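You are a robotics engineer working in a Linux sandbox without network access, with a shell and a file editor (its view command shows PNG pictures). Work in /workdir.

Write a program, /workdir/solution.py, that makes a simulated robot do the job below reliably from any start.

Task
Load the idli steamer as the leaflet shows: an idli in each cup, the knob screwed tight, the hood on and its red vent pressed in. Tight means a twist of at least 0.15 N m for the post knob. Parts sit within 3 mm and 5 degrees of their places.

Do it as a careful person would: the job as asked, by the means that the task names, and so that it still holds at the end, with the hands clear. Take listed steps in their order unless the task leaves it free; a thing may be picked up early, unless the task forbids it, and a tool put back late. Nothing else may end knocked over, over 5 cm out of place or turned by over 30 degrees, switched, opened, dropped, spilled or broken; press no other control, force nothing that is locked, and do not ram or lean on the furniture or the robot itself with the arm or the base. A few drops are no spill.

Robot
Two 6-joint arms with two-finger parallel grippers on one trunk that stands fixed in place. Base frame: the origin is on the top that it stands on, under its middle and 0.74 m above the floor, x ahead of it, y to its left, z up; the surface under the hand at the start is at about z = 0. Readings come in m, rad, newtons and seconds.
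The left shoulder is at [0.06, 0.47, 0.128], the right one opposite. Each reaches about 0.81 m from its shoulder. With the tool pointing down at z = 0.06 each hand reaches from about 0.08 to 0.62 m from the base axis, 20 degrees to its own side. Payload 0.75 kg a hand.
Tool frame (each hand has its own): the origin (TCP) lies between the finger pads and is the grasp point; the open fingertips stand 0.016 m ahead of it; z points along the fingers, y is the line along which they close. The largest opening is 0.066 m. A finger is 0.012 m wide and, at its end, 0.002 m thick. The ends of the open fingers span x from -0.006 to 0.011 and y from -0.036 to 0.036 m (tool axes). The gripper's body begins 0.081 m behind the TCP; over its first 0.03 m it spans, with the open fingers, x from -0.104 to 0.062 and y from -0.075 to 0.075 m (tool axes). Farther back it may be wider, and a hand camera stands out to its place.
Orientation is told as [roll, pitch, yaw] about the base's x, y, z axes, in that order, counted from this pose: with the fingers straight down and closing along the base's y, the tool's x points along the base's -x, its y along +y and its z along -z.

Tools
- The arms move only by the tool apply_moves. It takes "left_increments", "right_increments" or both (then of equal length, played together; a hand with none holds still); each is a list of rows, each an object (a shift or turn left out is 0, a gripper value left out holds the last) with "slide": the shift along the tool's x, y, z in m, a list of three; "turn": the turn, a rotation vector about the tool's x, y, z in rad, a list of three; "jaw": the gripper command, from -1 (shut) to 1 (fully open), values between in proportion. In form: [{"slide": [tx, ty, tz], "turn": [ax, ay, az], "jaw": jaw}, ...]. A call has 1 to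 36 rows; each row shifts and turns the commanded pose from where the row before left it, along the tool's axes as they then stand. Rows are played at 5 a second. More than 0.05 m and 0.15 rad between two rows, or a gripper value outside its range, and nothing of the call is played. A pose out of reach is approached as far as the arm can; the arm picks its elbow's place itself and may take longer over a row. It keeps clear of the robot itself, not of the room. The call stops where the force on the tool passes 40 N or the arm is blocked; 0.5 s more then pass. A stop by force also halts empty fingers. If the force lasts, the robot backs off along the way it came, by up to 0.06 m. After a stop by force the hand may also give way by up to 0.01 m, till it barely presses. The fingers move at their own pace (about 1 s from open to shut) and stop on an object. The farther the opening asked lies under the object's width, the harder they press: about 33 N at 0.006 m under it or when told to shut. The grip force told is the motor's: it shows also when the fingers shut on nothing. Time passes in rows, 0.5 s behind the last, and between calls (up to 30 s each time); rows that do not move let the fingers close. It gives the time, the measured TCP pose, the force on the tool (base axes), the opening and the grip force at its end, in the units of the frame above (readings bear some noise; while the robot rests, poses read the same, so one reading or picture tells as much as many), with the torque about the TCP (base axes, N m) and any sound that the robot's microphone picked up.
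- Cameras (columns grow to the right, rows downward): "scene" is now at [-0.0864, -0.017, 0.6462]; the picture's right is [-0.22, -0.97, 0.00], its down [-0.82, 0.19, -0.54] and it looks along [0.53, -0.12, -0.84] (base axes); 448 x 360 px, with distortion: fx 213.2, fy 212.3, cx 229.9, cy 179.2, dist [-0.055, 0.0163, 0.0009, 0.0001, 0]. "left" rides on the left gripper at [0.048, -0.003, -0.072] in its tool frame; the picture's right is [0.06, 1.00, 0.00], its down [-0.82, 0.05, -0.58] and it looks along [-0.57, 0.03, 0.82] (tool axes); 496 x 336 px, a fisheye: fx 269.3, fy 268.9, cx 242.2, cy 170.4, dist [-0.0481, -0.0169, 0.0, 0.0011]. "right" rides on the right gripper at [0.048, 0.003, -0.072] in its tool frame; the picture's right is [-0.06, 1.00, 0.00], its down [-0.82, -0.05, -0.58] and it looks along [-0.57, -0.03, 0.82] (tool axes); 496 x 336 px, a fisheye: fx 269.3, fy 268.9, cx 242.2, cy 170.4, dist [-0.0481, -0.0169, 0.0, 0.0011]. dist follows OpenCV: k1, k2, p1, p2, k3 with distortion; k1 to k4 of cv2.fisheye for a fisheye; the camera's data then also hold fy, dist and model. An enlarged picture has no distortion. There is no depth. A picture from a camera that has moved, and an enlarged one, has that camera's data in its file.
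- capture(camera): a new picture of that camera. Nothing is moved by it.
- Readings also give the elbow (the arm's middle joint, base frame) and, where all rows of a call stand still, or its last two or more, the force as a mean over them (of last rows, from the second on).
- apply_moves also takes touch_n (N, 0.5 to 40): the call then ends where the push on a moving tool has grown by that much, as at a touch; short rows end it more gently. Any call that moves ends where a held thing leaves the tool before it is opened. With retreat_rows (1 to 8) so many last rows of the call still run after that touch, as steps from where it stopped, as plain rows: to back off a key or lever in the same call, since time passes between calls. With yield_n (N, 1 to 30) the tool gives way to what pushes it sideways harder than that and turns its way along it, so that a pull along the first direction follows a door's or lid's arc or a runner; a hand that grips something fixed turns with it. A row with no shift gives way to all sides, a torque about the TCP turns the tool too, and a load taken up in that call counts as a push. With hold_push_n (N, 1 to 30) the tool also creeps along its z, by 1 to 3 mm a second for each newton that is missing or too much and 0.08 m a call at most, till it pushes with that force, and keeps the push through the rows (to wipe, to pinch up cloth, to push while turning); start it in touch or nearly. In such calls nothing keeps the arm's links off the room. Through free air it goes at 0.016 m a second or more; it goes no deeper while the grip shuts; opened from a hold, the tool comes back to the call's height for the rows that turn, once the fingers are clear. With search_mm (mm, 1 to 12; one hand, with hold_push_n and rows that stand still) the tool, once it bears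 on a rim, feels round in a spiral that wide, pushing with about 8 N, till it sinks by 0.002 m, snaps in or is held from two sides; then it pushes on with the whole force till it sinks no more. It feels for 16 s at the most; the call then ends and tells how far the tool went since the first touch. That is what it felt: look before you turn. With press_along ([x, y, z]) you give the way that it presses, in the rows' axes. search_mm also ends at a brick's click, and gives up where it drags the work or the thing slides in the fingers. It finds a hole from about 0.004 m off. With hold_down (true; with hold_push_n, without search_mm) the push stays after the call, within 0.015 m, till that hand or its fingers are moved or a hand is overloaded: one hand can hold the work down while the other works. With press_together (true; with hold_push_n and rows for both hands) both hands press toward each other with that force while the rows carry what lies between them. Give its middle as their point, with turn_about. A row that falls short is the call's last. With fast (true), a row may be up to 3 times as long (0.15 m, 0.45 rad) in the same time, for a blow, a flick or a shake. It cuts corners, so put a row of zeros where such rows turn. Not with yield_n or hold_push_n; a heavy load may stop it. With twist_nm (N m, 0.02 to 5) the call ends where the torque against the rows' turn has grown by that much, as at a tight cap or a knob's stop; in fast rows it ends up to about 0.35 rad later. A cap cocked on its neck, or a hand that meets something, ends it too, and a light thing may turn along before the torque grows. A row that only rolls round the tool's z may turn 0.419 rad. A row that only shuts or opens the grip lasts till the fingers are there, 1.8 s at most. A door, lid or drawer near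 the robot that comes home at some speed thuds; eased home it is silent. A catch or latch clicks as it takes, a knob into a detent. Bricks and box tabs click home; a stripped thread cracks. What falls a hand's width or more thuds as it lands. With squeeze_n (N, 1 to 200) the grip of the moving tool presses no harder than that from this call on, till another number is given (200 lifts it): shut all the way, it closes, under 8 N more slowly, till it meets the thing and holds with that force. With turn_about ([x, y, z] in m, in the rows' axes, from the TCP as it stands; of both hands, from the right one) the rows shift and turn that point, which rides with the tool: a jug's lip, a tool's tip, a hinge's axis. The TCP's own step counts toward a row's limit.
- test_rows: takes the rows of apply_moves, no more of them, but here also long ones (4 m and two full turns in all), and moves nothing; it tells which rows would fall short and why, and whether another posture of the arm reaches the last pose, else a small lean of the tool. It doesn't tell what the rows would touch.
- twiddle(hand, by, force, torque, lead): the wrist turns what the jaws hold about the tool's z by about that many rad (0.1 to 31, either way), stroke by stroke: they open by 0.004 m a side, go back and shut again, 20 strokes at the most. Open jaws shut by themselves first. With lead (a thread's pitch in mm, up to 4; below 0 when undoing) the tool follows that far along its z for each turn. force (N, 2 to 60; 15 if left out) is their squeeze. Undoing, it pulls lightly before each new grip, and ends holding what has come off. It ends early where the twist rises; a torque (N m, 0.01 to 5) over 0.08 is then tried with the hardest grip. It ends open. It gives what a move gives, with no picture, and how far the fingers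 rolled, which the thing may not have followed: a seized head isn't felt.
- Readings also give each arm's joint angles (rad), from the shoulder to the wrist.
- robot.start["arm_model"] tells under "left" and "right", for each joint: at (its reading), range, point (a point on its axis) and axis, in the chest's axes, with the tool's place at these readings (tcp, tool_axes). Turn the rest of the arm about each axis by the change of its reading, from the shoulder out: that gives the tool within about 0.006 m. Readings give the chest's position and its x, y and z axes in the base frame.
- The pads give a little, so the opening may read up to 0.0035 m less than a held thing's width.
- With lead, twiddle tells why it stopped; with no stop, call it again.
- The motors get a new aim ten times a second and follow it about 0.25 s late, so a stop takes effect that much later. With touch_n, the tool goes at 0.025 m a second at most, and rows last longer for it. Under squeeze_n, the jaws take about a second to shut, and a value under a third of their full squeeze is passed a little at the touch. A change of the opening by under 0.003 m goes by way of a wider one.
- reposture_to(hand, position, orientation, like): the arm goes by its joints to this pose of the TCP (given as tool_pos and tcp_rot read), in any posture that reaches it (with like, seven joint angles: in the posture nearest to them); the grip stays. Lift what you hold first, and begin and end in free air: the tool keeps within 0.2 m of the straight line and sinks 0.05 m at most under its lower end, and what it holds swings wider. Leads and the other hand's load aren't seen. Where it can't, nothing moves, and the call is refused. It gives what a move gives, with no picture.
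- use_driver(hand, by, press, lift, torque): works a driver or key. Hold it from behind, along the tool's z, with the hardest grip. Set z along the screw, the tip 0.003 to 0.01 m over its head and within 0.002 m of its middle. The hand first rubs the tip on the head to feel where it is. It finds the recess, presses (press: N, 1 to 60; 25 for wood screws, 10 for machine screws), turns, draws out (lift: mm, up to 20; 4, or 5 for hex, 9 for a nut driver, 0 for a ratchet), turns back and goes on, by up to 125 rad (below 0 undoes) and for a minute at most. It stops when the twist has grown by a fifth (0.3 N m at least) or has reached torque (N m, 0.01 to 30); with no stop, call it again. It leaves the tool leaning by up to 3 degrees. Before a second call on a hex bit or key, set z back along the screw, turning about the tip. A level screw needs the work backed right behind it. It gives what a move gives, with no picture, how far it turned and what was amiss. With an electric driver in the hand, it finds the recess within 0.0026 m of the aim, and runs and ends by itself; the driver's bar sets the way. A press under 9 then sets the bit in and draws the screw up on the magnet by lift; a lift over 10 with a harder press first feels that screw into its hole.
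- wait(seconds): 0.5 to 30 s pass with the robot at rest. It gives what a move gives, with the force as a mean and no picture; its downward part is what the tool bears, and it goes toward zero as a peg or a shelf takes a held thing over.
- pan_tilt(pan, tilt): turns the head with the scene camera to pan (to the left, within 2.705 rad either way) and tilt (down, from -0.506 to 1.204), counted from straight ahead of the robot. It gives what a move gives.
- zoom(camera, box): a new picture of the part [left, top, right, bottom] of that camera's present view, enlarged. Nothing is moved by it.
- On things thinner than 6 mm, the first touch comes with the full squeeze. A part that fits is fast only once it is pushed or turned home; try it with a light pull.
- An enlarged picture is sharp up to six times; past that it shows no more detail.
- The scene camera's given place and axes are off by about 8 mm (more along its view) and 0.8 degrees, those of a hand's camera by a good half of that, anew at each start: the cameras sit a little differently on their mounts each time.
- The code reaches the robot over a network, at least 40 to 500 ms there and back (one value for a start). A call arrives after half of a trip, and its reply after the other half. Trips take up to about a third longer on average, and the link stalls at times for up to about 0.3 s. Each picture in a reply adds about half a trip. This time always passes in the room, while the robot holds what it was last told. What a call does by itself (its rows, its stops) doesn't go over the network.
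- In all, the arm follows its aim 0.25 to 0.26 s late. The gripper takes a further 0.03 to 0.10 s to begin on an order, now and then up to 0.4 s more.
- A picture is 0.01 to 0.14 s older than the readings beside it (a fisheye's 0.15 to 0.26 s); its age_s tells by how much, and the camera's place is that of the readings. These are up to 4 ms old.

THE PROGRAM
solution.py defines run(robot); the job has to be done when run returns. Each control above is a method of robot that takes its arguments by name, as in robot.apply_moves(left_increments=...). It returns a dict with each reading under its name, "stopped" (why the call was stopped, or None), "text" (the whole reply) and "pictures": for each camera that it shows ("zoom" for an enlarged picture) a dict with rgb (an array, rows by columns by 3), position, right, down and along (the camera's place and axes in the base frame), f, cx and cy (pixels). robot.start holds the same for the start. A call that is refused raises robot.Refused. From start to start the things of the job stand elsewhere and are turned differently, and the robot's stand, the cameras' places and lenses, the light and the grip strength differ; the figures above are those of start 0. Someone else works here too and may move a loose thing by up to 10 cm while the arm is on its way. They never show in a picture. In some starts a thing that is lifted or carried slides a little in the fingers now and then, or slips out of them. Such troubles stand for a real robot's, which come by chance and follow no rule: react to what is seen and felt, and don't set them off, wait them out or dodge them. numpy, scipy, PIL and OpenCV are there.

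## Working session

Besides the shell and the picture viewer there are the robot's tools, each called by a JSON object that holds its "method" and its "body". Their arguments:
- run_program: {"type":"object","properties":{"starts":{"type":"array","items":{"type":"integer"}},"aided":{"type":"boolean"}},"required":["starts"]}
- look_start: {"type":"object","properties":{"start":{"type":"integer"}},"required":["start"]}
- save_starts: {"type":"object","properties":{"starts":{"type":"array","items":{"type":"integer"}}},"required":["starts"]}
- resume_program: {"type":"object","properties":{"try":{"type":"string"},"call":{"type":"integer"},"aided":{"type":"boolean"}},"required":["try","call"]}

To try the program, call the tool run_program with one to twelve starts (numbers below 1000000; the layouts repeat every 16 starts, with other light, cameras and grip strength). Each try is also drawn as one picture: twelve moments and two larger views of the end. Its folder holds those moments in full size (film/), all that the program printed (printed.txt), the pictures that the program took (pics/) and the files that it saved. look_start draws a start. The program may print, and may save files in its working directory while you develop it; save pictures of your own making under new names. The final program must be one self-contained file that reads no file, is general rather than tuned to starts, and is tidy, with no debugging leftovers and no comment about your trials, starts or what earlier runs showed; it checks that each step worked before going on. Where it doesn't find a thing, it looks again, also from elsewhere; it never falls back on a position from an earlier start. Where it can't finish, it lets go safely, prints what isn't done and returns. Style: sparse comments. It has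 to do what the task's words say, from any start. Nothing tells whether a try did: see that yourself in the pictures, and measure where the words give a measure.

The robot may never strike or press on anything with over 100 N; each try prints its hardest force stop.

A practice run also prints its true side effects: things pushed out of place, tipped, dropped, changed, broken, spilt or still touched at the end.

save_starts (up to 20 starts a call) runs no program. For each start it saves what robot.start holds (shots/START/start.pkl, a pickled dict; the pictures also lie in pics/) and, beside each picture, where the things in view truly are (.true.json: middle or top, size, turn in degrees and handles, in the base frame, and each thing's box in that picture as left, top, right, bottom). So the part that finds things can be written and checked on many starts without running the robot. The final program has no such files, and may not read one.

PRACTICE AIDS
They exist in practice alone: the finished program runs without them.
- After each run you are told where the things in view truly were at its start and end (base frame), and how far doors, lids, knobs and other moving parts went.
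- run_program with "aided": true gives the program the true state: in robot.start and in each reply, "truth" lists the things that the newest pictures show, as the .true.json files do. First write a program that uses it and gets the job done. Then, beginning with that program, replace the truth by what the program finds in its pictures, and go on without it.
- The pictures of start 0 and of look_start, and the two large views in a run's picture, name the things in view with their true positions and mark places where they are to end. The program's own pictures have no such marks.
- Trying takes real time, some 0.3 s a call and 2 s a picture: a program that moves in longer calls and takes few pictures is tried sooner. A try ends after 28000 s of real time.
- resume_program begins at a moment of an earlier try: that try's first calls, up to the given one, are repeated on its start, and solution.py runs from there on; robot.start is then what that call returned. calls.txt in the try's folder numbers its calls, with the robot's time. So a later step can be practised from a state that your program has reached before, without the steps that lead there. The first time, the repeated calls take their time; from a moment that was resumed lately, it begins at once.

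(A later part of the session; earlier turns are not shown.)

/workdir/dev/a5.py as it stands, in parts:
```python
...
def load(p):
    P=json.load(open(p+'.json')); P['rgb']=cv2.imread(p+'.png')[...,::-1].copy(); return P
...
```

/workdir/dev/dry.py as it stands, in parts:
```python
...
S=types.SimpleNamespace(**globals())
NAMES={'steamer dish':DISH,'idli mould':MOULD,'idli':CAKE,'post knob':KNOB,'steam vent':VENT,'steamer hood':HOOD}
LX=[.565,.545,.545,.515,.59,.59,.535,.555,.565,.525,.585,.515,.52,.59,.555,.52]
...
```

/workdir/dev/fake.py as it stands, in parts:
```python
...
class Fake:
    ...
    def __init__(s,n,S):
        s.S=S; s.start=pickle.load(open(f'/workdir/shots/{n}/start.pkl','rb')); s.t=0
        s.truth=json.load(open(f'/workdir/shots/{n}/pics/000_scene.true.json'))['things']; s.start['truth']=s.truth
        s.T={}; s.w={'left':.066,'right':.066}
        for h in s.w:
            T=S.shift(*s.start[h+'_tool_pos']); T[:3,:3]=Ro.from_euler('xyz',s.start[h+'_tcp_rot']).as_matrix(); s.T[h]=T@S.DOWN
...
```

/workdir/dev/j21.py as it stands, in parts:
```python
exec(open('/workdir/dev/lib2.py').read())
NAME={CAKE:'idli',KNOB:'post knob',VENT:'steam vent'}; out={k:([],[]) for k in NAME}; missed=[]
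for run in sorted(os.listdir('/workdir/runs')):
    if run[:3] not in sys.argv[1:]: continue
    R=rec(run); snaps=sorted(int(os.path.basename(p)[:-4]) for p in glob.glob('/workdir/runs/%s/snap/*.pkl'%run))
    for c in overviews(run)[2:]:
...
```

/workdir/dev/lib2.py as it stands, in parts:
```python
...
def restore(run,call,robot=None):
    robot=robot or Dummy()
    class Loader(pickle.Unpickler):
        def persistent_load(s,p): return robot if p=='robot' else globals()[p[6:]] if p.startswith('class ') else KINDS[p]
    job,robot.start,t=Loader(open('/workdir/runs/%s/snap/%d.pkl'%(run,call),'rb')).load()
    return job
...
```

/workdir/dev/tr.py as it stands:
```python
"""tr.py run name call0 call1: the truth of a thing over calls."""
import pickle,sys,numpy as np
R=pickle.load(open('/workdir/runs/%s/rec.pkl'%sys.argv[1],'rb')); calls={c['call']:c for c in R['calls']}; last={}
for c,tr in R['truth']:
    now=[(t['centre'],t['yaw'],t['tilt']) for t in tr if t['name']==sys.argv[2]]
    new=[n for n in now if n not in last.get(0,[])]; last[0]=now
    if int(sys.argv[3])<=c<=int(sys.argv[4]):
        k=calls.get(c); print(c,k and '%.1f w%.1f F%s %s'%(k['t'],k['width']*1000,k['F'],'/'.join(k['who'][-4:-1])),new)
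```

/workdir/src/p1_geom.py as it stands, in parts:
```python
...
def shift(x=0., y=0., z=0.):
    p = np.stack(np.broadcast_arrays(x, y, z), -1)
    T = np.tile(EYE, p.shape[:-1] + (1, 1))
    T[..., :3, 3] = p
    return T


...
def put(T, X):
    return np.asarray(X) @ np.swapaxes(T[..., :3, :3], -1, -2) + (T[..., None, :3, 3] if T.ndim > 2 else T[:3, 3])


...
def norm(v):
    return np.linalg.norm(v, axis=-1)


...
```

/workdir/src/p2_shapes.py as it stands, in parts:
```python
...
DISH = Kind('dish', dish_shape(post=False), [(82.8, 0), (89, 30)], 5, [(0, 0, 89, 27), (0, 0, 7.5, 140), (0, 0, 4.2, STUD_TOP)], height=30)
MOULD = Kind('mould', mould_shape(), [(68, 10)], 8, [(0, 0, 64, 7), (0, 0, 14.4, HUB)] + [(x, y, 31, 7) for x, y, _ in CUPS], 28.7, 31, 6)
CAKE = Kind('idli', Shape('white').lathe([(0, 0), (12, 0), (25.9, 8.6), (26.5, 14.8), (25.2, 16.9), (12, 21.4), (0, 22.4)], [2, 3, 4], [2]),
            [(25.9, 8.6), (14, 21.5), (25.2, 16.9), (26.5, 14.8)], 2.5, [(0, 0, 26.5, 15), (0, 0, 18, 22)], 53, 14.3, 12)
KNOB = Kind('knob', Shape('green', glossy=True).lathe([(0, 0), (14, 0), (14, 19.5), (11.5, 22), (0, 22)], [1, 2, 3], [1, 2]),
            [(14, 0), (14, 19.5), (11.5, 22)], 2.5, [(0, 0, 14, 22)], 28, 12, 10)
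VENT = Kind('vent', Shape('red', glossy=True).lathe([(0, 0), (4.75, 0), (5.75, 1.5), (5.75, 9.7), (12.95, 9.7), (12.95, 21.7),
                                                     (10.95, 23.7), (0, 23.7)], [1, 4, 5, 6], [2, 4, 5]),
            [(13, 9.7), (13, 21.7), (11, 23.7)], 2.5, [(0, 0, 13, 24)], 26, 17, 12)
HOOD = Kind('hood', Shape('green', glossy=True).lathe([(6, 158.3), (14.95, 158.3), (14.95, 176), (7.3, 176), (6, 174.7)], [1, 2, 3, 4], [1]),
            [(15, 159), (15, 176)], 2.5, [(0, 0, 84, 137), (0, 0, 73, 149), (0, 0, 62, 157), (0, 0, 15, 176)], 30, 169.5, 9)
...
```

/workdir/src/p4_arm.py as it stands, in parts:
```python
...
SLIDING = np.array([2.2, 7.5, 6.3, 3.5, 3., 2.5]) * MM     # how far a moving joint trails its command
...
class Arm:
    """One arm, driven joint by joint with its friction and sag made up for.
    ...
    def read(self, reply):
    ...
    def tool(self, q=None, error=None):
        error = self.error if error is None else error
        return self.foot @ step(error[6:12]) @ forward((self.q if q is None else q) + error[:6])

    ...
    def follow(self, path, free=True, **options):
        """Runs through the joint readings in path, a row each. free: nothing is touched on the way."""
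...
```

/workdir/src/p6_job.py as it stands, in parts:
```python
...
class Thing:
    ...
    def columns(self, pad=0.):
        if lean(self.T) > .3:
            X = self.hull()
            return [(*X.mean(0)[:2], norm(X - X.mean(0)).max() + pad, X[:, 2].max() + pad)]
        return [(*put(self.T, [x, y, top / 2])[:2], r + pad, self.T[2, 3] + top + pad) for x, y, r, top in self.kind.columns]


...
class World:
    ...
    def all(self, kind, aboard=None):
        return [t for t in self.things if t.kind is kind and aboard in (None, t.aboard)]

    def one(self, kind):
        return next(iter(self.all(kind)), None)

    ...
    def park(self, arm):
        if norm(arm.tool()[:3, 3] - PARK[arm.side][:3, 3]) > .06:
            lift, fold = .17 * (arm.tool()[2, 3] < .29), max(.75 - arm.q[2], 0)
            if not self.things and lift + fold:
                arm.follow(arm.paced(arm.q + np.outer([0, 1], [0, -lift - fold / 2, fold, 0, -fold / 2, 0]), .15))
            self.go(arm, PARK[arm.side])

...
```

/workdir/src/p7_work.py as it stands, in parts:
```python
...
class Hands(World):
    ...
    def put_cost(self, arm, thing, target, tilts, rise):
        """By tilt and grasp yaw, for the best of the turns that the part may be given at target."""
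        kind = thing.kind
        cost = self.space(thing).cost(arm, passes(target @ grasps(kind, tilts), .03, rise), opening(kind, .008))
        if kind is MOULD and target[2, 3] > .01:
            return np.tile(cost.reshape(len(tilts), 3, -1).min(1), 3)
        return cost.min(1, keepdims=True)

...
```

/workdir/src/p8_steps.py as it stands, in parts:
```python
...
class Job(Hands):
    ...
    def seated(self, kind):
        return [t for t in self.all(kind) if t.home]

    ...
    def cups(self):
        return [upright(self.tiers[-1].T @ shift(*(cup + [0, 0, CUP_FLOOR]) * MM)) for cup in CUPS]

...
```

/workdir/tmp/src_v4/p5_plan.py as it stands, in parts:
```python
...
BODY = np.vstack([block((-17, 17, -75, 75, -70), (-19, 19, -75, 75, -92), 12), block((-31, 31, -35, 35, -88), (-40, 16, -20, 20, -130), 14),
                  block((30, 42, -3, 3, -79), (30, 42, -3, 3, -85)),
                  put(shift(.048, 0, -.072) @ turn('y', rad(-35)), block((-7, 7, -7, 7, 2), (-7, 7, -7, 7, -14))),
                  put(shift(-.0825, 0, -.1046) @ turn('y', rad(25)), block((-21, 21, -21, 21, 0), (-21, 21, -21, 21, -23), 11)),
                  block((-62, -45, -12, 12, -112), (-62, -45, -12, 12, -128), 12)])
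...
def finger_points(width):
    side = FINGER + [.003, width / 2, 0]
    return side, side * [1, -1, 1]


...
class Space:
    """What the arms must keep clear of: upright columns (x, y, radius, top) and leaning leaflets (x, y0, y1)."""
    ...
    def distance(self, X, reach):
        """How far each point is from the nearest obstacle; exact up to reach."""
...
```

```bash
cd /workdir && cat > dev/j22.py <<'EOF'
exec(open('/workdir/dev/lib2.py').read())
import fake,types
S=types.SimpleNamespace(**globals()); SLIDING*=0
NAMES={'steamer dish':DISH,'idli mould':MOULD,'idli':CAKE,'post knob':KNOB,'steam vent':VENT,'steamer hood':HOOD}
for s in sorted(map(int,os.listdir('/workdir/shots'))):
    f=fake.Fake(s,S); job=Job(f); tr=[Thing(NAMES[t['name']],shift(*t['centre'][:2])) for t in f.truth if t['name'] in NAMES]
    sp=Space([c for t in tr for c in t.columns()],[(.515,-.7,.8)]); worst=[9,9]; follow=Arm.follow
    def spy(arm,path,**k):
        P=put(arm.tool(path),np.vstack([*finger_points(.066),BODY])); worst[0]=min(worst[0],sp.distance(P,.2).min())
        other=job.left if arm is job.right else job.right; worst[1]=min(worst[1],norm(arm.tool(path)[:,:3,3]-other.tool()[:3,3]).min()); return follow(arm,path,**k)
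    Arm.follow=spy; q=job.left.q.copy(); p=np.r_[job.left.tool()[:3,3],job.right.tool()[:3,3]]
    try:
        for a in job.arms: job.park(a)
        out='ok'
    except Trouble as e: out=str(e)
    Arm.follow=follow
    if q[2]<1.2 or out!='ok': print(s,p,'elbow %.2f'%q[2],out,'clear %.3f hands %.2f'%tuple(worst))
EOF
python3 dev/j22.py; python3 - <<'EOF'
import json
for s in (4,116,132,5,117,133):
    t=json.load(open(f'/workdir/shots/{s}/pics/000_scene.true.json'))['things']; print(s,[(x['name'][:9],x['centre'][:2]) for x in t if x['name'] in('steamer dish','post knob','steam vent')])
EOF
```

```text
2 [ 0.29 -0.01  0.22  0.31 -0.28  0.27] elbow 0.36 ok clear 0.101 hands 0.28
4 [ 0.29  0.02  0.22  0.27 -0.32  0.35] elbow 0.73 ok clear 0.136 hands 0.36
6 [ 0.34  0.07  0.22  0.3  -0.19  0.26] elbow 0.89 ok clear 0.074 hands 0.27
7 [ 0.34  0.07  0.24  0.29 -0.19  0.26] elbow 0.74 ok clear 0.094 hands 0.27
12 [ 0.29 -0.01  0.22  0.28 -0.31  0.32] elbow 0.26 ok clear 0.099 hands 0.32
13 [ 0.29 -0.    0.22  0.33 -0.32  0.29] elbow 0.44 ok clear 0.156 hands 0.33
14 [ 0.29  0.01  0.22  0.36 -0.46  0.27] elbow 0.57 ok clear 0.102 hands 0.47
116 [ 0.29 -0.01  0.22  0.39 -0.45  0.28] elbow 0.31 ok clear 0.120 hands 0.46
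117 [ 0.29 -0.01  0.22  0.3  -0.33  0.34] elbow 0.29 ok clear 0.153 hands 0.34
130 [ 0.29  0.01  0.22  0.33 -0.26  0.29] elbow 0.66 ok clear 0.113 hands 0.29
132 [ 0.29  0.03  0.26  0.3  -0.36  0.25] elbow 0.50 ok clear 0.167 hands 0.39
134 [ 0.34  0.08  0.22  0.29 -0.2   0.26] elbow 0.94 ok clear 0.075 hands 0.28
135 [ 0.35  0.05  0.22  0.29 -0.2   0.3 ] elbow 0.71 ok clear 0.073 hands 0.27
138 [ 0.29 -0.    0.22  0.26 -0.33  0.35] elbow 0.42 ok clear 0.156 hands 0.35
139 [ 0.29 -0.    0.22  0.34 -0.45  0.29] elbow 0.44 ok clear 0.096 hands 0.46
141 [ 0.29 -0.01  0.22  0.35 -0.43  0.25] elbow 0.36 ok clear 0.154 hands 0.43
142 [ 0.29  0.    0.22  0.32 -0.35  0.28] elbow 0.52 ok clear 0.099 hands 0.36
146 [ 0.35  0.06  0.22  0.29 -0.3   0.3 ] elbow 0.73 ok clear 0.074 hands 0.37
4 [('steamer d', [0.375, -0.11]), ('post knob', [0.144, -0.24]), ('steam ven', [0.529, -0.145])]
116 [('steamer d', [0.375, -0.11]), ('post knob', [0.144, -0.24]), ('steam ven', [0.529, -0.145])]
132 [('steamer d', [0.375, -0.11]), ('post knob', [0.144, -0.24]), ('steam ven', [0.529, -0.145])]
5 [('steamer d', [0.375, -0.16]), ('post knob', [0.23, -0.152]), ('steam ven', [0.522, -0.194])]
117 [('steamer d', [0.375, -0.16]), ('post knob', [0.23, -0.152]), ('steam ven', [0.522, -0.194])]
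133 [('steamer d', [0.375, -0.16]), ('post knob', [0.23, -0.152]), ('steam ven', [0.522, -0.194])]
```

{"method": "run_program", "body": {"starts": [116,117,119,130,131,135,138,139], "aided": true}}

```text
start 116: the program ran to its end; ended at 1212 s after 615 calls; force stops 0; side effects: none; picture: runs/022_start116/film.png
truly, at the start (base frame, m): steamer dish middle [0.375, -0.11, 0.079], turned -90.0 degrees; idli mould middle [0.279, 0.06, 0.021], turned -90.0 degrees; idli middle [0.058, -0.322, 0.011], turned -55.0 degrees; idli middle [0.258, -0.412, 0.015], turned -57.0 degrees; idli middle [0.153, -0.352, 0.011], turned -173.0 degrees; idli mould middle [0.3, 0.217, 0.021], turned -55.0 degrees; idli middle [0.51, -0.208, 0.011], turned -8.0 degrees; idli middle [0.287, -0.277, 0.015], turned 163.0 degrees; idli middle [0.394, -0.276, 0.015], turned 161.0 degrees; idli mould middle [0.465, 0.227, 0.021], turned -110.0 degrees; idli middle [0.519, -0.429, 0.011], turned 66.0 degrees; idli middle [0.52, -0.297, 0.011], turned 71.0 degrees; idli middle [0.419, -0.461, 0.015], turned 2.0 degrees; steamer hood middle [0.51, 0.05, 0.088], turned -90.0 degrees; post knob middle [0.144, -0.24, 0.011], turned 142.0 degrees; steam vent middle [0.529, -0.145, 0.012], turned -178.0 degrees
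truly, at the end (base frame, m): steamer dish middle [0.364, -0.117, 0.079], turned -85.0 degrees; idli mould middle [0.359, -0.118, 0.041], turned -85.0 degrees; idli middle [0.321, -0.118, 0.118], turned -161.0 degrees; idli middle [0.388, -0.154, 0.118], turned -94.0 degrees; idli middle [0.383, -0.076, 0.118], turned 30.0 degrees; idli mould middle [0.358, -0.117, 0.083], turned -87.0 degrees; idli middle [0.388, -0.153, 0.034], turned 39.0 degrees; idli middle [0.387, -0.155, 0.076], turned -154.0 degrees; idli mould middle [0.367, -0.112, 0.125], turned 154.0 degrees; idli middle [0.382, -0.078, 0.034], turned -98.0 degrees; idli middle [0.321, -0.122, 0.034], turned 111.0 degrees; idli middle [0.321, -0.12, 0.076], turned 61.0 degrees; steamer hood middle [0.364, -0.117, 0.11], turned -79.0 degrees; post knob middle [0.364, -0.117, 0.157], turned 109.0 degrees; steam vent middle [0.364, -0.117, 0.2], turned 122.0 degrees; filter lid middle [0.305, 0.395, 0.014], turned -90.0 degrees
fill cup: the idli has slid too far in the fingers
put hood: the right arm was stopped: stopped in row 15 (right hand): the held thing left the tool; the commanded pose is now the measured one
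recover: the hood is not in the fingers

start 117: the program ran to its end; ended at 1092 s after 546 calls; force stops 0; side effects: none; picture: runs/022_start117/film.png
truly, at the start (base frame, m): steamer dish middle [0.375, -0.16, 0.079], turned -90.0 degrees; idli mould middle [0.279, 0.01, 0.021], turned -90.0 degrees; idli middle [0.245, -0.327, 0.015], turned -89.0 degrees; idli middle [0.219, -0.496, 0.016], turned -56.0 degrees; idli middle [0.1, -0.174, 0.011], turned -145.0 degrees; idli mould middle [0.3, 0.167, 0.021], turned -55.0 degrees; idli middle [0.398, -0.335, 0.015], turned -149.0 degrees; idli middle [0.167, -0.293, 0.013], turned -114.0 degrees; idli middle [0.316, -0.453, 0.015], turned -84.0 degrees; idli mould middle [0.467, 0.193, 0.021], turned -97.0 degrees; idli middle [0.509, -0.406, 0.011], turned 97.0 degrees; idli middle [0.409, -0.472, 0.015], turned -101.0 degrees; idli middle [0.511, -0.535, 0.011], turned -57.0 degrees; steamer hood middle [0.51, 0.0, 0.088], turned -90.0 degrees; post knob middle [0.23, -0.152, 0.011], turned -37.0 degrees; steam vent middle [0.522, -0.194, 0.012], turned -12.0 degrees
truly, at the end (base frame, m): steamer dish middle [0.364, -0.17, 0.079], turned -91.0 degrees; idli mould middle [0.358, -0.17, 0.041], turned -91.0 degrees; idli middle [0.384, -0.209, 0.034], turned -134.0 degrees; idli middle [0.386, -0.132, 0.118], turned -155.0 degrees; idli mould middle [0.358, -0.17, 0.083], turned -91.0 degrees; idli middle [0.321, -0.17, 0.076], turned 178.0 degrees; idli middle [0.322, -0.167, 0.118], turned -53.0 degrees; idli middle [0.383, -0.208, 0.118], turned -100.0 degrees; idli mould middle [0.367, -0.165, 0.125], turned 149.0 degrees; idli middle [0.385, -0.133, 0.034], turned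 -77.0 degrees; idli middle [0.384, -0.208, 0.076], turned -110.0 degrees; idli middle [0.32, -0.169, 0.034], turned 5.0 degrees; steamer hood middle [0.364, -0.17, 0.11], turned -94.0 degrees; post knob middle [0.364, -0.17, 0.157], turned -144.0 degrees; steam vent middle [0.364, -0.17, 0.2], turned 55.0 degrees; steel platter middle [0.321, -0.402, 0.006], turned -89.0 degrees

start 119: the program ran to its end; ended at 1027 s after 608 calls; force stops 0; side effects: none; picture: runs/022_start119/film.png
truly, at the start (base frame, m): steamer dish middle [0.325, -0.11, 0.079], turned -90.0 degrees; idli mould middle [0.229, 0.06, 0.021], turned -90.0 degrees; idli middle [0.325, -0.452, 0.015], turned 159.0 degrees; idli middle [0.182, -0.068, 0.011], turned -178.0 degrees; idli middle [0.012, -0.227, 0.011], turned -124.0 degrees; idli mould middle [0.25, 0.217, 0.021], turned -55.0 degrees; idli middle [0.467, -0.32, 0.011], turned -25.0 degrees; idli middle [0.29, -0.365, 0.015], turned -90.0 degrees; idli middle [0.194, -0.426, 0.015], turned 74.0 degrees; idli mould middle [0.415, 0.227, 0.021], turned -110.0 degrees; idli middle [0.101, -0.181, 0.011], turned 64.0 degrees; idli middle [0.446, -0.416, 0.013], turned -23.0 degrees; idli middle [0.298, -0.283, 0.015], turned -170.0 degrees; steamer hood middle [0.46, 0.05, 0.088], turned -90.0 degrees; post knob middle [0.083, -0.078, 0.011], turned -36.0 degrees; steam vent middle [0.336, 0.06, 0.012], turned 33.0 degrees
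truly, at the end (base frame, m): steamer dish middle [0.323, -0.113, 0.079], turned -90.0 degrees; idli mould middle [0.317, -0.113, 0.041], turned -90.0 degrees; idli middle [0.28, -0.113, 0.076], turned -172.0 degrees; idli middle [0.344, -0.075, 0.034], turned 8.0 degrees; idli middle [0.28, -0.112, 0.118], turned 159.0 degrees; idli mould middle [0.317, -0.113, 0.083], turned -91.0 degrees; idli middle [0.344, -0.151, 0.034], turned 16.0 degrees; idli middle [0.344, -0.15, 0.118], turned -20.0 degrees; idli middle [0.345, -0.076, 0.118], turned -47.0 degrees; idli mould middle [0.326, -0.108, 0.125], turned 149.0 degrees; idli middle [0.344, -0.15, 0.076], turned 72.0 degrees; idli middle [0.279, -0.112, 0.034], turned 44.0 degrees; idli middle [0.345, -0.076, 0.076], turned -118.0 degrees; steamer hood middle [0.323, -0.114, 0.11], turned -85.0 degrees; post knob middle [0.323, -0.113, 0.157], turned -86.0 degrees; steam vent middle [0.323, -0.114, 0.2], turned 85.0 degrees
press vent: the vent is not in the hood

start 130: the program ran to its end; ended at 1014 s after 571 calls; force stops 0; side effects: none; picture: runs/022_start130/film.png
truly, at the start (base frame, m): steamer dish middle [0.322, -0.121, 0.079], turned -91.0 degrees; idli mould middle [0.229, 0.06, 0.021], turned -90.0 degrees; idli middle [0.185, -0.292, 0.015], turned 106.0 degrees; idli middle [0.467, -0.184, 0.011], turned -126.0 degrees; idli middle [0.301, -0.485, 0.016], turned 91.0 degrees; idli mould middle [0.25, 0.217, 0.021], turned -55.0 degrees; idli middle [0.284, -0.303, 0.015], turned -89.0 degrees; idli middle [0.029, -0.265, 0.011], turned -153.0 degrees; idli middle [0.349, -0.277, 0.015], turned -177.0 degrees; idli mould middle [0.415, 0.227, 0.021], turned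 -110.0 degrees; idli middle [0.443, -0.446, 0.013], turned -73.0 degrees; idli middle [0.321, -0.383, 0.015], turned 66.0 degrees; idli middle [0.459, -0.361, 0.011], turned -77.0 degrees; steamer hood middle [0.46, 0.05, 0.088], turned -90.0 degrees; post knob middle [0.086, -0.162, 0.011], turned -101.0 degrees; steam vent middle [0.455, -0.098, 0.012], turned -118.0 degrees
truly, at the end (base frame, m): steamer dish middle [0.314, -0.131, 0.079], turned -90.0 degrees; idli mould middle [0.308, -0.132, 0.041], turned -90.0 degrees; idli middle [0.335, -0.169, 0.076], turned 49.0 degrees; idli middle [0.337, -0.094, 0.034], turned 105.0 degrees; idli middle [0.271, -0.13, 0.118], turned 120.0 degrees; idli mould middle [0.308, -0.132, 0.083], turned -90.0 degrees; idli middle [0.272, -0.132, 0.076], turned -95.0 degrees; idli middle [0.337, -0.092, 0.118], turned 4.0 degrees; idli middle [0.337, -0.094, 0.076], turned -114.0 degrees; idli mould middle [0.309, -0.131, 0.125], turned -91.0 degrees; idli middle [0.271, -0.132, 0.034], turned -6.0 degrees; idli middle [0.335, -0.169, 0.118], turned 133.0 degrees; idli middle [0.336, -0.169, 0.034], turned -31.0 degrees; steamer hood middle [0.314, -0.132, 0.11], turned -90.0 degrees; post knob middle [0.314, -0.131, 0.157], turned -147.0 degrees; steam vent middle [0.314, -0.132, 0.2], turned -64.0 degrees

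start 131: the program ran to its end; ended at 1115 s after 655 calls; force stops 0; side effects: none; picture: runs/022_start131/film.png
truly, at the start (base frame, m): steamer dish middle [0.345, -0.12, 0.079], turned -91.0 degrees; idli mould middle [0.242, 0.058, 0.021], turned -89.0 degrees; idli middle [0.206, -0.35, 0.015], turned -96.0 degrees; idli middle [0.366, -0.449, 0.015], turned 34.0 degrees; idli middle [0.055, -0.177, 0.011], turned 95.0 degrees; idli mould middle [0.25, 0.217, 0.021], turned -55.0 degrees; idli middle [0.085, -0.298, 0.011], turned 143.0 degrees; idli middle [0.29, -0.365, 0.015], turned -90.0 degrees; idli middle [0.227, -0.446, 0.015], turned 25.0 degrees; idli mould middle [0.419, 0.264, 0.021], turned -98.0 degrees; idli middle [-0.009, -0.317, 0.011], turned 121.0 degrees; idli middle [0.368, -0.365, 0.015], turned -90.0 degrees; idli middle [0.466, -0.334, 0.011], turned 35.0 degrees; steamer hood middle [0.46, 0.05, 0.088], turned -90.0 degrees; post knob middle [0.484, -0.147, 0.011], turned -91.0 degrees; steam vent middle [0.092, -0.028, 0.012], turned -61.0 degrees
truly, at the end (base frame, m): steamer dish middle [0.337, -0.127, 0.079], turned -86.0 degrees; idli mould middle [0.331, -0.128, 0.041], turned -86.0 degrees; idli middle [0.295, -0.129, 0.118], turned -147.0 degrees; idli middle [0.294, -0.129, 0.076], turned 40.0 degrees; idli mould middle [0.332, -0.127, 0.083], turned -86.0 degrees; idli middle [0.294, -0.13, 0.034], turned -167.0 degrees; idli middle [0.362, -0.161, 0.118], turned 33.0 degrees; idli middle [0.361, -0.164, 0.034], turned 12.0 degrees; idli mould middle [0.34, -0.121, 0.125], turned 153.0 degrees; idli middle [0.357, -0.087, 0.118], turned -146.0 degrees; idli middle [0.363, -0.162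, 0.076], turned -28.0 degrees; idli middle [0.356, -0.089, 0.034], turned -135.0 degrees; steamer hood middle [0.337, -0.128, 0.11], turned -89.0 degrees; post knob middle [0.337, -0.127, 0.157], turned 5.0 degrees; steam vent middle [0.337, -0.128, 0.2], turned -126.0 degrees; filter lid middle [0.255, 0.395, 0.014], turned -90.0 degrees
calibrate: something was moved while the cameras were checked
fill cup: the idli has slid too far in the fingers
fill cup: the right arm was stopped: stopped in row 11 (right hand): the held thing left the tool; the commanded pose is now the measured one
recover: the idli is not in the fingers
fill cup: the idli is not in the fingers

start 135: the program ran to its end; ended at 1084 s after 657 calls; force stops 0; side effects: none; picture: runs/022_start135/film.png
truly, at the start (base frame, m): steamer dish middle [0.325, -0.11, 0.079], turned -90.0 degrees; idli mould middle [0.229, 0.06, 0.021], turned -90.0 degrees; idli middle [0.325, -0.452, 0.015], turned 159.0 degrees; idli middle [0.182, -0.068, 0.011], turned -178.0 degrees; idli middle [0.012, -0.227, 0.011], turned -124.0 degrees; idli mould middle [0.25, 0.217, 0.021], turned -55.0 degrees; idli middle [0.467, -0.32, 0.011], turned -25.0 degrees; idli middle [0.29, -0.365, 0.015], turned -90.0 degrees; idli middle [0.194, -0.426, 0.015], turned 74.0 degrees; idli mould middle [0.415, 0.227, 0.021], turned -110.0 degrees; idli middle [0.101, -0.181, 0.011], turned 64.0 degrees; idli middle [0.446, -0.416, 0.013], turned -23.0 degrees; idli middle [0.298, -0.283, 0.015], turned -170.0 degrees; steamer hood middle [0.46, 0.05, 0.088], turned -90.0 degrees; post knob middle [0.083, -0.078, 0.011], turned -36.0 degrees; steam vent middle [0.336, 0.06, 0.012], turned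 33.0 degrees
truly, at the end (base frame, m): steamer dish middle [0.324, -0.112, 0.079], turned -92.0 degrees; idli mould middle [0.318, -0.112, 0.041], turned -92.0 degrees; idli middle [0.28, -0.111, 0.076], turned -79.0 degrees; idli middle [0.28, -0.109, 0.118], turned 151.0 degrees; idli mould middle [0.318, -0.112, 0.083], turned -92.0 degrees; idli middle [0.343, -0.151, 0.034], turned 11.0 degrees; idli middle [0.343, -0.151, 0.118], turned -22.0 degrees; idli middle [0.349, -0.076, 0.118], turned -52.0 degrees; idli mould middle [0.327, -0.107, 0.125], turned 146.0 degrees; idli middle [0.344, -0.15, 0.076], turned 71.0 degrees; idli middle [0.28, -0.111, 0.034], turned 36.0 degrees; idli middle [0.347, -0.075, 0.076], turned 59.0 degrees; steamer hood middle [0.324, -0.113, 0.11], turned -91.0 degrees; post knob middle [0.324, -0.112, 0.157], turned -85.0 degrees; steam vent middle [0.324, -0.113, 0.2], turned 92.0 degrees; filter lid middle [0.255, 0.395, 0.014], turned -90.0 degrees
fill cup: the idli has slid too far in the fingers

start 138: the program ran to its end; ended at 1145 s after 694 calls; force stops 0; side effects: none; picture: runs/022_start138/film.png
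truly, at the start (base frame, m): steamer dish middle [0.375, -0.16, 0.079], turned -90.0 degrees; idli mould middle [0.193, -0.029, 0.021], turned -85.0 degrees; idli middle [0.246, -0.363, 0.015], turned -89.0 degrees; idli middle [0.248, -0.441, 0.015], turned -89.0 degrees; idli middle [0.24, -0.529, 0.015], turned -4.0 degrees; idli mould middle [0.254, 0.178, 0.021], turned -78.0 degrees; idli middle [0.515, -0.293, 0.011], turned -67.0 degrees; idli middle [0.326, -0.44, 0.015], turned -89.0 degrees; idli middle [0.508, -0.389, 0.011], turned 111.0 degrees; idli mould middle [0.439, 0.167, 0.021], turned -95.0 degrees; idli middle [0.155, -0.179, 0.011], turned -164.0 degrees; idli middle [0.335, -0.523, 0.015], turned -148.0 degrees; idli middle [0.511, -0.514, 0.011], turned -47.0 degrees; steamer hood middle [0.51, 0.0, 0.088], turned -90.0 degrees; post knob middle [0.52, -0.157, 0.011], turned -175.0 degrees; steam vent middle [0.019, -0.296, 0.012], turned 154.0 degrees
truly, at the end (base frame, m): steamer dish middle [0.37, -0.163, 0.079], turned -90.0 degrees; idli mould middle [0.364, -0.163, 0.041], turned -91.0 degrees; idli middle [0.391, -0.201, 0.076], turned -123.0 degrees; idli middle [0.328, -0.162, 0.118], turned -111.0 degrees; idli middle [0.393, -0.126, 0.118], turned -92.0 degrees; idli mould middle [0.365, -0.162, 0.083], turned -91.0 degrees; idli middle [0.327, -0.163, 0.034], turned 157.0 degrees; idli mould middle [0.373, -0.157, 0.125], turned 149.0 degrees; idli middle [0.391, -0.202, 0.034], turned 117.0 degrees; idli middle [0.391, -0.2, 0.118], turned -150.0 degrees; idli middle [0.327, -0.161, 0.076], turned -65.0 degrees; steamer hood middle [0.37, -0.163, 0.11], turned -92.0 degrees; post knob middle [0.37, -0.163, 0.157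], turned -94.0 degrees; steam vent middle [0.37, -0.163, 0.2], turned -137.0 degrees; steel platter middle [0.326, -0.44, 0.006], turned -89.0 degrees; filter lid middle [0.305, 0.345, 0.014], turned -90.0 degrees
fill cup: the fingers did not get round the idli
fill cup: the idli is not where it was

start 139: the program ran to its end; ended at 418 s after 268 calls; force stops 0; side effects: none; picture: runs/022_start139/film.png
truly, at the start (base frame, m): steamer dish middle [0.325, -0.11, 0.079], turned -90.0 degrees; idli mould middle [0.229, 0.06, 0.021], turned -90.0 degrees; idli middle [0.186, -0.261, 0.016], turned 13.0 degrees; idli middle [0.084, -0.07, 0.011], turned -174.0 degrees; idli middle [0.005, -0.291, 0.011], turned -5.0 degrees; idli mould middle [0.25, 0.217, 0.021], turned -55.0 degrees; idli middle [0.456, -0.487, 0.011], turned 38.0 degrees; idli middle [0.208, -0.341, 0.015], turned 95.0 degrees; idli middle [0.1, -0.324, 0.011], turned -4.0 degrees; idli mould middle [0.423, 0.237, 0.021], turned -82.0 degrees; idli middle [0.286, -0.363, 0.015], turned 116.0 degrees; idli middle [0.469, -0.261, 0.011], turned -154.0 degrees; idli middle [0.271, -0.45, 0.015], turned -3.0 degrees; steamer hood middle [0.46, 0.05, 0.088], turned -90.0 degrees; post knob middle [0.164, -0.048, 0.011], turned 5.0 degrees; steam vent middle [0.093, -0.233, 0.012], turned 23.0 degrees
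truly, at the end (base frame, m): steamer dish middle [0.38, -0.114, 0.079], turned -90.0 degrees; idli mould middle [0.375, -0.115, 0.041], turned -90.0 degrees; idli middle [0.186, -0.261, 0.016], turned 13.0 degrees; idli middle [0.084, -0.07, 0.011], turned -174.0 degrees; idli middle [0.005, -0.291, 0.011], turned -5.0 degrees; idli mould middle [0.25, 0.217, 0.021], turned -55.0 degrees; idli middle [0.338, -0.115, 0.034], turned 77.0 degrees; idli middle [0.238, -0.016, 0.011], turned 25.0 degrees; idli middle [0.1, -0.324, 0.011], turned -4.0 degrees; idli mould middle [0.423, 0.237, 0.021], turned -82.0 degrees; idli middle [0.286, -0.363, 0.015], turned 116.0 degrees; idli middle [0.402, -0.152, 0.034], turned -26.0 degrees; idli middle [0.271, -0.45, 0.015], turned -3.0 degrees; steamer hood middle [0.46, 0.05, 0.088], turned -90.0 degrees; post knob middle [0.164, -0.048, 0.011], turned 5.0 degrees; steam vent middle [0.093, -0.233, 0.012], turned 23.0 degrees
fill cup: there is no room to grasp the idli
fill cup: there is no room to grasp the idli
fill cup: there is no room to grasp the idli
fill cup: the right arm was stopped: stopped in row 5 (right hand): the held thing left the tool; the commanded pose is now the measured one
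recover: the idli is not in the fingers
fill cup: no room to put the idli down
fill cup: no room to put the idli down
fill cup: the right arm was stopped: stopped in row 5 (right hand): the held thing left the tool; the commanded pose is now the measured one
recover: the idli is not in the fingers
Not done: fill cup, check tier, stack mould, fill cup, fill cup, fill cup, check tier, stack mould, fill cup, fill cup, fill cup, check tier, set knob, screw knob, put hood, press vent
```

```bash
cd /workdir && python3 dev/fin.py 022_start{116,117,119,130,131,135,138}; python3 dev/moves.py 022_start{116,119,131,135,138,139} | cut -c1-150; grep -n "TROUBLE\|> fill_cup\|> take\|> relay\|search_mould\|  steamer\|> stack" runs/022_start139/dbg.txt | cut -c1-150
```

```text
022_start116 615 mould 1.0/y0 0.3/y-2 0.5/y-1 | idli 1.1 0.2 1.3 2.1 3.3 0.8 2.8 2.0 2.3 | knob 0.0/z157 | hood 0.0/z110 | vent 0.0/z200
022_start117 546 mould 0.1/y0 0.1/y0 0.1/y0 | idli 1.7 1.1 1.1 0.8 0.8 0.9 1.2 2.4 1.9 | knob 0.0/z157 | hood 0.0/z110 | vent 0.0/z200
022_start119 608 mould 0.1/y0 0.1/y-1 0.1/y-1 | idli 1.0 1.0 1.5 0.1 0.5 0.6 1.0 0.5 0.6 | knob 0.0/z157 | hood 1.0/z110 | vent 1.0/z200
022_start130 571 mould 1.0/y0 1.0/y0 0.9/y-1 | idli 1.6 1.0 1.0 1.0 1.3 1.6 1.0 2.4 1.0 | knob 0.0/z157 | hood 1.0/z110 | vent 1.0/z200
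022_start131 655 mould 0.6/y0 1.0/y0 0.8/y-1 | idli 0.2 1.4 0.6 1.5 1.0 2.1 1.3 1.9 1.9 | knob 0.0/z157 | hood 1.0/z110 | vent 1.0/z200
022_start135 657 mould 0.2/y0 0.2/y0 0.3/y-2 | idli 0.8 1.6 1.2 1.2 0.2 0.7 1.9 1.6 2.3 | knob 0.0/z157 | hood 1.0/z110 | vent 1.0/z200
022_start138 694 mould 0.1/y-1 1.3/y-1 0.9/y-1 | idli 1.6 0.1 1.9 1.0 2.7 2.0 1.3 1.6 0.5 | knob 0.0/z157 | hood 0.0/z110 | vent 0.0/z200
022_start116 1
  429 t833 steamer dish [ 374 -109   79    0]->[ 370 -110   79    0] screw_knob/stroke/roll/play
022_start119 0

022_start131 2
  19 t28 idli mould [250 217  21   0]->[199 208  21   0] view/go/follow/play
  475 t784 steamer dish [ 348 -119   79    0]->[ 343 -120   79    0] screw_knob/stroke/roll/play
022_start135 1
  79 t150 steamer dish [ 325 -110   79    0]->[ 325 -106   79    0] lower/slide/follow/play
022_start138 3
  89 t175 idli [ 511 -514   11    0]->[ 513 -465   11    0] grasp/slide/follow/play
  90 t176 idli [ 513 -465   11    0]->[ 516 -466   11    2] grasp/slide/follow/play
  98 t186 idli [ 520 -467   12    5]->[ 519 -458   11    0] grasp/slide/follow/play
022_start139 0

24:  81.5  > stack_mould
29:  87.7     steamer [ 373.9 -110.2    0.4] yaw 29.1 top askew [] true [([0.379, -0.114, 0.079], -90.0)] []
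38: 110.7     steamer [ 374.9 -111.4    0.5] yaw 30.7 top askew [] true [([0.379, -0.114, 0.079], -90.0)] []
39: 110.7   > take right mould[229.  63.   0.]  
71: 147.4  > fill_cup
72: 147.4   > take right idli[ 456. -485.    0.]  
87: 173.5  > fill_cup
88: 173.5   > take right idli[ 467. -258.    0.]  
103: 201.9  > fill_cup
104: 201.9   > relay idli[ 208. -343.    0.] 
105: 201.9    > take right idli[ 208. -343.    0.]  
120: 228.4   > take right idli[120. 136.   0.]  
121: 228.4    !! TROUBLE there is no room to grasp the idli
128: 236.9  > fill_cup
129: 236.9   > relay idli[120. 137.   0.] 
130: 236.9    > take left idli[120. 137.   0.]  
141: 265.7   > take right idli[245. -33.   0.]  
142: 265.7    !! TROUBLE there is no room to grasp the idli
148: 268.1  > fill_cup
149: 268.1   > relay idli[247. -33.   0.] 
150: 268.1    > take right idli[247. -33.   0.]  
160: 292.0   > take right idli[185.  32.   0.]  
161: 292.0    !! TROUBLE there is no room to grasp the idli
168: 299.9  > fill_cup
169: 299.9   > relay idli[185.  32.   0.] 
170: 299.9    > take right idli[185.  32.   0.]  
177: 318.9      !! TROUBLE the right arm was stopped: stopped in row 5 (right hand): the held thing left the tool; the commanded pose is now the measu
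181: 320.0    !! TROUBLE the idli is not in the fingers
188: 327.5  > fill_cup
189: 327.5   > take right idli[251. -28.   0.]  
195: 344.8   !! TROUBLE no room to put the idli down
208: 359.1  > fill_cup
209: 359.1   > take right idli[184.  34.   0.]  
214: 375.9   !! TROUBLE no room to put the idli down
227: 389.7  > fill_cup
228: 389.7   > relay idli[249. -28.   0.] 
229: 389.7    > take right idli[249. -28.   0.]  
236: 408.1      !! TROUBLE the right arm was stopped: stopped in row 5 (right hand): the held thing left the tool; the commanded pose is now the measu
240: 409.2    !! TROUBLE the idli is not in the fingers
```

```bash
cd /workdir && grep -n "snapshot" runs/022_start139/dbg.txt | sed -n 2,6p; cat > dev/j23.py <<'EOF'
exec(open('/workdir/dev/lib2.py').read())
run='022_start139'; snaps=sorted(int(os.path.basename(p)[:-4]) for p in glob.glob('/workdir/runs/%s/snap/*.pkl'%run))
job=restore(run,snaps[4]); arm=job.right; print(job.leaflets,job.clutter,job.one(HOOD).place); idli=job.all(CAKE,aboard=False)[0]
tilts=np.arange(-40,41,5); np.set_printoptions(precision=1)
def table(tag):
    for i,cup in enumerate(job.cups()):
        if all(norm(t.place-cup[:3,3])>.02 for t in job.seated(CAKE)): print(tag,(cup[:3,3]*1000),job.put_cost(arm,idli,cup,tilts,.035).ravel())
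table('as is')
h=job.one(HOOD); h.missing=True; table('no hood'); h.missing=False
L=job.leaflets; job.leaflets=[]; table('no leaf'); job.leaflets=L
for t in job.seated(CAKE): t.missing=True
table('no idlis')
EOF
python3 dev/j23.py
```

```text
23:  81.5  snapshot 44
70: 147.4  snapshot 79
86: 173.5  snapshot 97
102: 201.9  snapshot 117
122: 228.4  snapshot 130
[(np.float64(0.5273744579569972), np.float64(-0.4839999999999999), np.float64(-0.0599999999999995)), (np.float64(0.5293744579569972), np.float64(0.2880000000000008), 0.8)] [(np.float64(0.1841571428571429), np.float64(-0.15605714285714273), np.float64(0.026254783820656224), 0.022), (np.float64(0.41378947368421126), np.float64(0.3764736842105275), np.float64(0.02743806927298909), 0.022)] [0.46 0.05 0.  ]
as is [397.7 -74.1  25.2] [inf inf inf inf inf inf inf inf inf inf inf inf inf inf inf inf inf]
no hood [397.7 -74.1  25.2] [ inf  inf  1.7  0.5  0.6  0.5  1.9  7.3 22.5  4.6  1.2  0.2  0.2  0.3  0.7  1.8  3.7]
no leaf [397.7 -74.1  25.2] [inf inf inf inf inf inf inf inf inf inf inf inf inf inf inf inf inf]
no idlis [397.7 -74.1  25.2] [inf inf inf inf inf inf inf inf inf inf inf inf inf inf inf inf inf]
```

View /workdir/runs/022_start139/film.png

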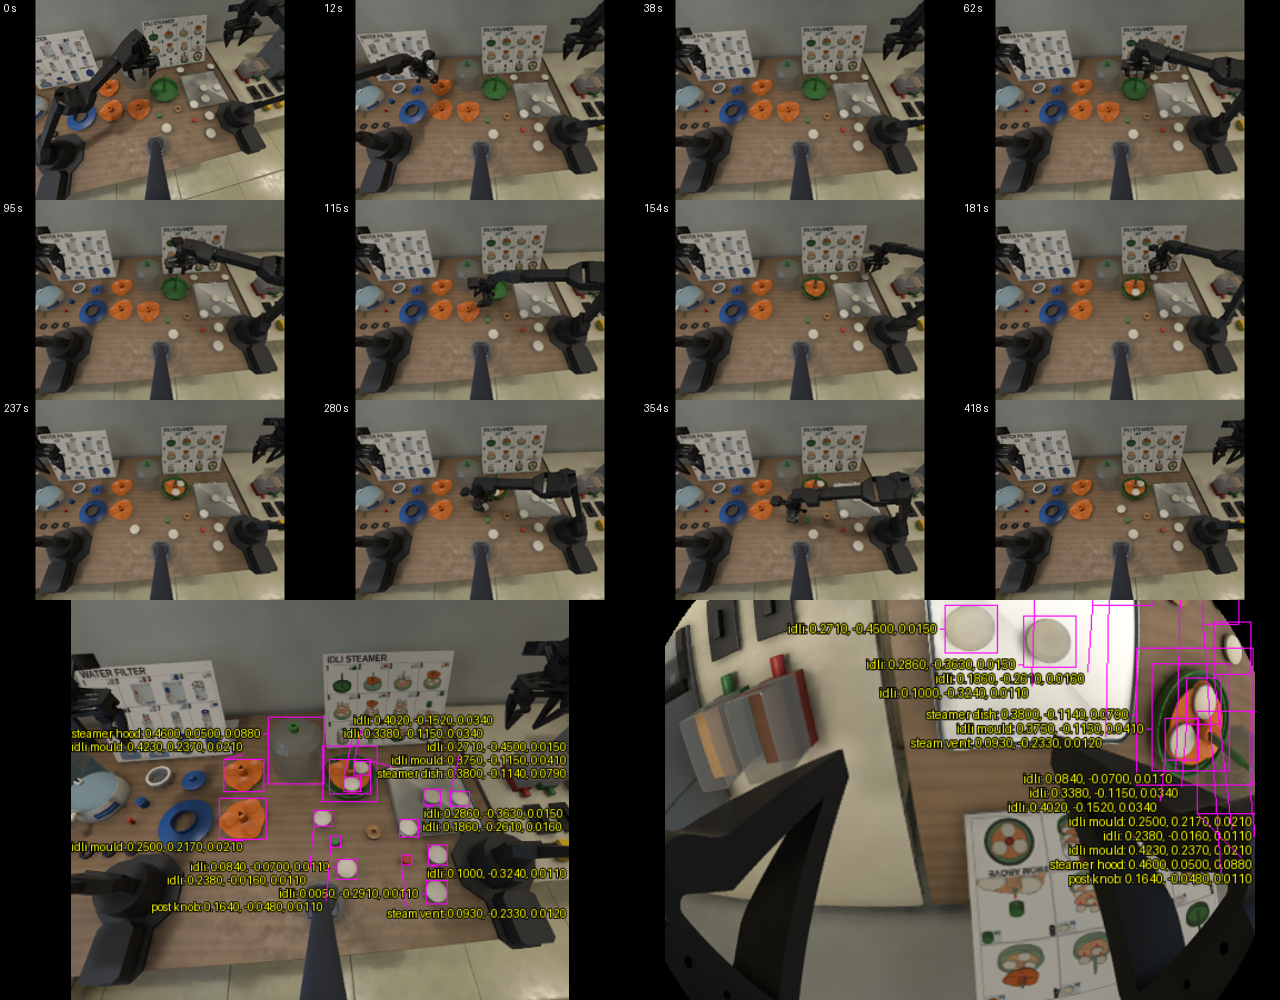

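```bash
cd /workdir && awk '/> press_vent/{f=1} f' runs/022_start119/dbg.txt | grep -v "f[0-9]*_look_at_load" | sed -n 9,40p | cut -c1-165; echo; python3 dev/tr.py 022_start119 "steam vent" 560 608 | awk '$NF!="[]"' | cut -c1-130 | tail -14
```

```text
 958.7   > thread right [ 323.  -111.4  189. ]   
 966.4     look_at_load slid 0.6 middle in tool [-1.4 -0.   7.3] rot [-31.2  -0.8] F [ 0.4 -0.6 -1.2] w 25.0
 966.4    aim off [-0.4 -0.2  0.8] [-0.9  0.3 -0.1] F [ 0.4 -0.6 -1.2] w 25.0
 968.3    lower to 191.2 off [0.8 0.9 5.5] [ 0.7 -0.2  0.1] F [-0.5  0.5  4.6] w 25.0
 969.5    lower to 204.7 off [-0.8  0.8  0. ] [ 0.1 -0.  -0. ] F [-1.6 -1.6 -2.6] w 25.0
 969.5    look_at_load slid 0.2 middle in tool [-1.3 -0.1  7.2] rot [-31.5  -0.9] F [-1.6 -1.6 -2.6] w 25.0
 975.7     look_at_load slid 0.1 middle in tool [-1.3 -0.1  7.3] rot [-31.4  -0.8] F [0.4 1.1 1.6] w 25.0
 975.7    aim off [ 0.  -0.3 -0.3] [-0.1 -0.4  0.1] F [0.4 1.1 1.6] w 25.0
 977.6    lower to 191.2 off [-1.   1.2  3.4] [0.4 0.  0.1] F [-1.2 -0.7  8.9] w 25.0
 981.7   f236_sight red share 0.49/0.33 n 74 at [ 323.  -111.6  194.1] moved [-1.  -1.3 -0.5] lean 0.5 turned 0.0
 981.7   !! TROUBLE the vent is not in the hood
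 981.7  snapshot 573
 981.7  > recover
 984.8   > survey
 988.7    go right at [ 300. -470.  300.] yaw -0 tilt -0 off [ 1.5 -0.8  0.6]
 988.7      detect dish 1 of 1 [(array([ 324.8, -111.7]), np.float64(0.54))]
 988.7  snapshot 582
 988.7  > press_vent
 988.7   > take right vent[ 324. -110.  195.]  
 993.8    go right at [ 317.7 -119.6  272.5] yaw 54 tilt 10 off [-3.4 -0.3  2. ]
 993.8    f237_sight red share 0.99/0.99 n 68 at [ 323.2 -110.9  189.7] moved [-0.8 -0.6 -4.8] lean 0.4 turned -0.0
1001.6    look_at_load slid 0.4 middle in tool [-0.5  0.  11.3] rot [-10.6   0.2] F [-3.3 -4.  -2.8] w 24.4
1002.7   go right at [ 321.5 -113.5  256.7] yaw 54 tilt 11 off [ 0.3 -0.9  0.6]
1002.7   look_at_load slid 0.2 middle in tool [-0.5  0.  11.4] rot [-10.5   0.2] F [-3.3 -3.5 -3.2] w 24.4
1002.7   f240_sight green share 0.82/0.76 n 99 at [ 323.4 -111.2   22.3] moved [ 0.5  0.2 -0.4] lean 0.3 turned -0.0
1002.7   > thread right [ 322.7 -111.9  188.6]   
1006.9     look_at_load slid 0.1 middle in tool [-0.5  0.  11.4] rot [-10.6   0.1] F [2.3 2.2 0.6] w 24.4
1006.9    aim off [ 0.2 -0.2  0.8] [ 0.1  0.3 -0.2] F [2.3 2.2 0.6] w 24.4
1008.8    lower to 190.8 off [ 0.3 -0.6 -0.2] [ 0.3 -0.2 -0. ] F [2.9 4.1 2.1] w 24.4
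1012.5   f242_sight red share 0.87/0.87 n 68 at [ 322.5 -111.8  189.9] moved [-0.5  0.7 -0.8] lean 0.4 turned -0.0
1012.5   > push right 
1019.6       ## apply_moves None heard: snap

568 975.7 w25.0 F[0.4, 1.1, 1.6] aim/settle/play [([0.325, -0.113, 0.212], 91.0, 2)]
570 977.6 w25.0 F[-1.2, -0.7, 8.9] slide/follow/play [([0.324, -0.112, 0.205], 91.0, 2)]
571 979.7 w33.9 F[0.0, 0.3, -0.2] press_vent/release/jaws [([0.323, -0.113, 0.201], 86.0, 0)]
588 1000.0 w24.4 F[0.3, -0.3, 1.4] take/grasp/jaws [([0.323, -0.113, 0.201], 85.0, 0)]
589 1001.6 w24.4 F[-3.3, -4.0, -2.8] slide/follow/play [([0.322, -0.114, 0.224], 85.0, 0)]
590 None [([0.322, -0.113, 0.224], 85.0, 0)]
591 1002.7 w24.4 F[-3.3, -3.5, -3.2] go/follow/play [([0.323, -0.114, 0.24], 85.0, 0)]
592 None [([0.323, -0.114, 0.241], 85.0, 0)]
594 1004.8 w24.4 F[4.1, 5.7, 2.4] slide/follow/play [([0.324, -0.113, 0.21], 85.0, 0)]
595 1005.9 w24.4 F[1.9, 2.5, 0.2] aim/settle/play [([0.323, -0.114, 0.211], 85.0, 0)]
596 1006.9 w24.4 F[2.3, 2.2, 0.6] aim/settle/play [([0.323, -0.114, 0.213], 85.0, 0)]
598 1008.8 w24.4 F[2.9, 4.1, 2.1] slide/follow/play [([0.323, -0.115, 0.202], 85.0, 1)]
599 1010.4 w33.9 F[-0.5, 0.5, -0.3] press_vent/release/jaws [([0.323, -0.114, 0.201], 85.0, 0)]
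605 1019.6 w0.0 F[1.3, 2.3, 6.2] push/press/play [([0.323, -0.114, 0.2], 85.0, 0)]
```

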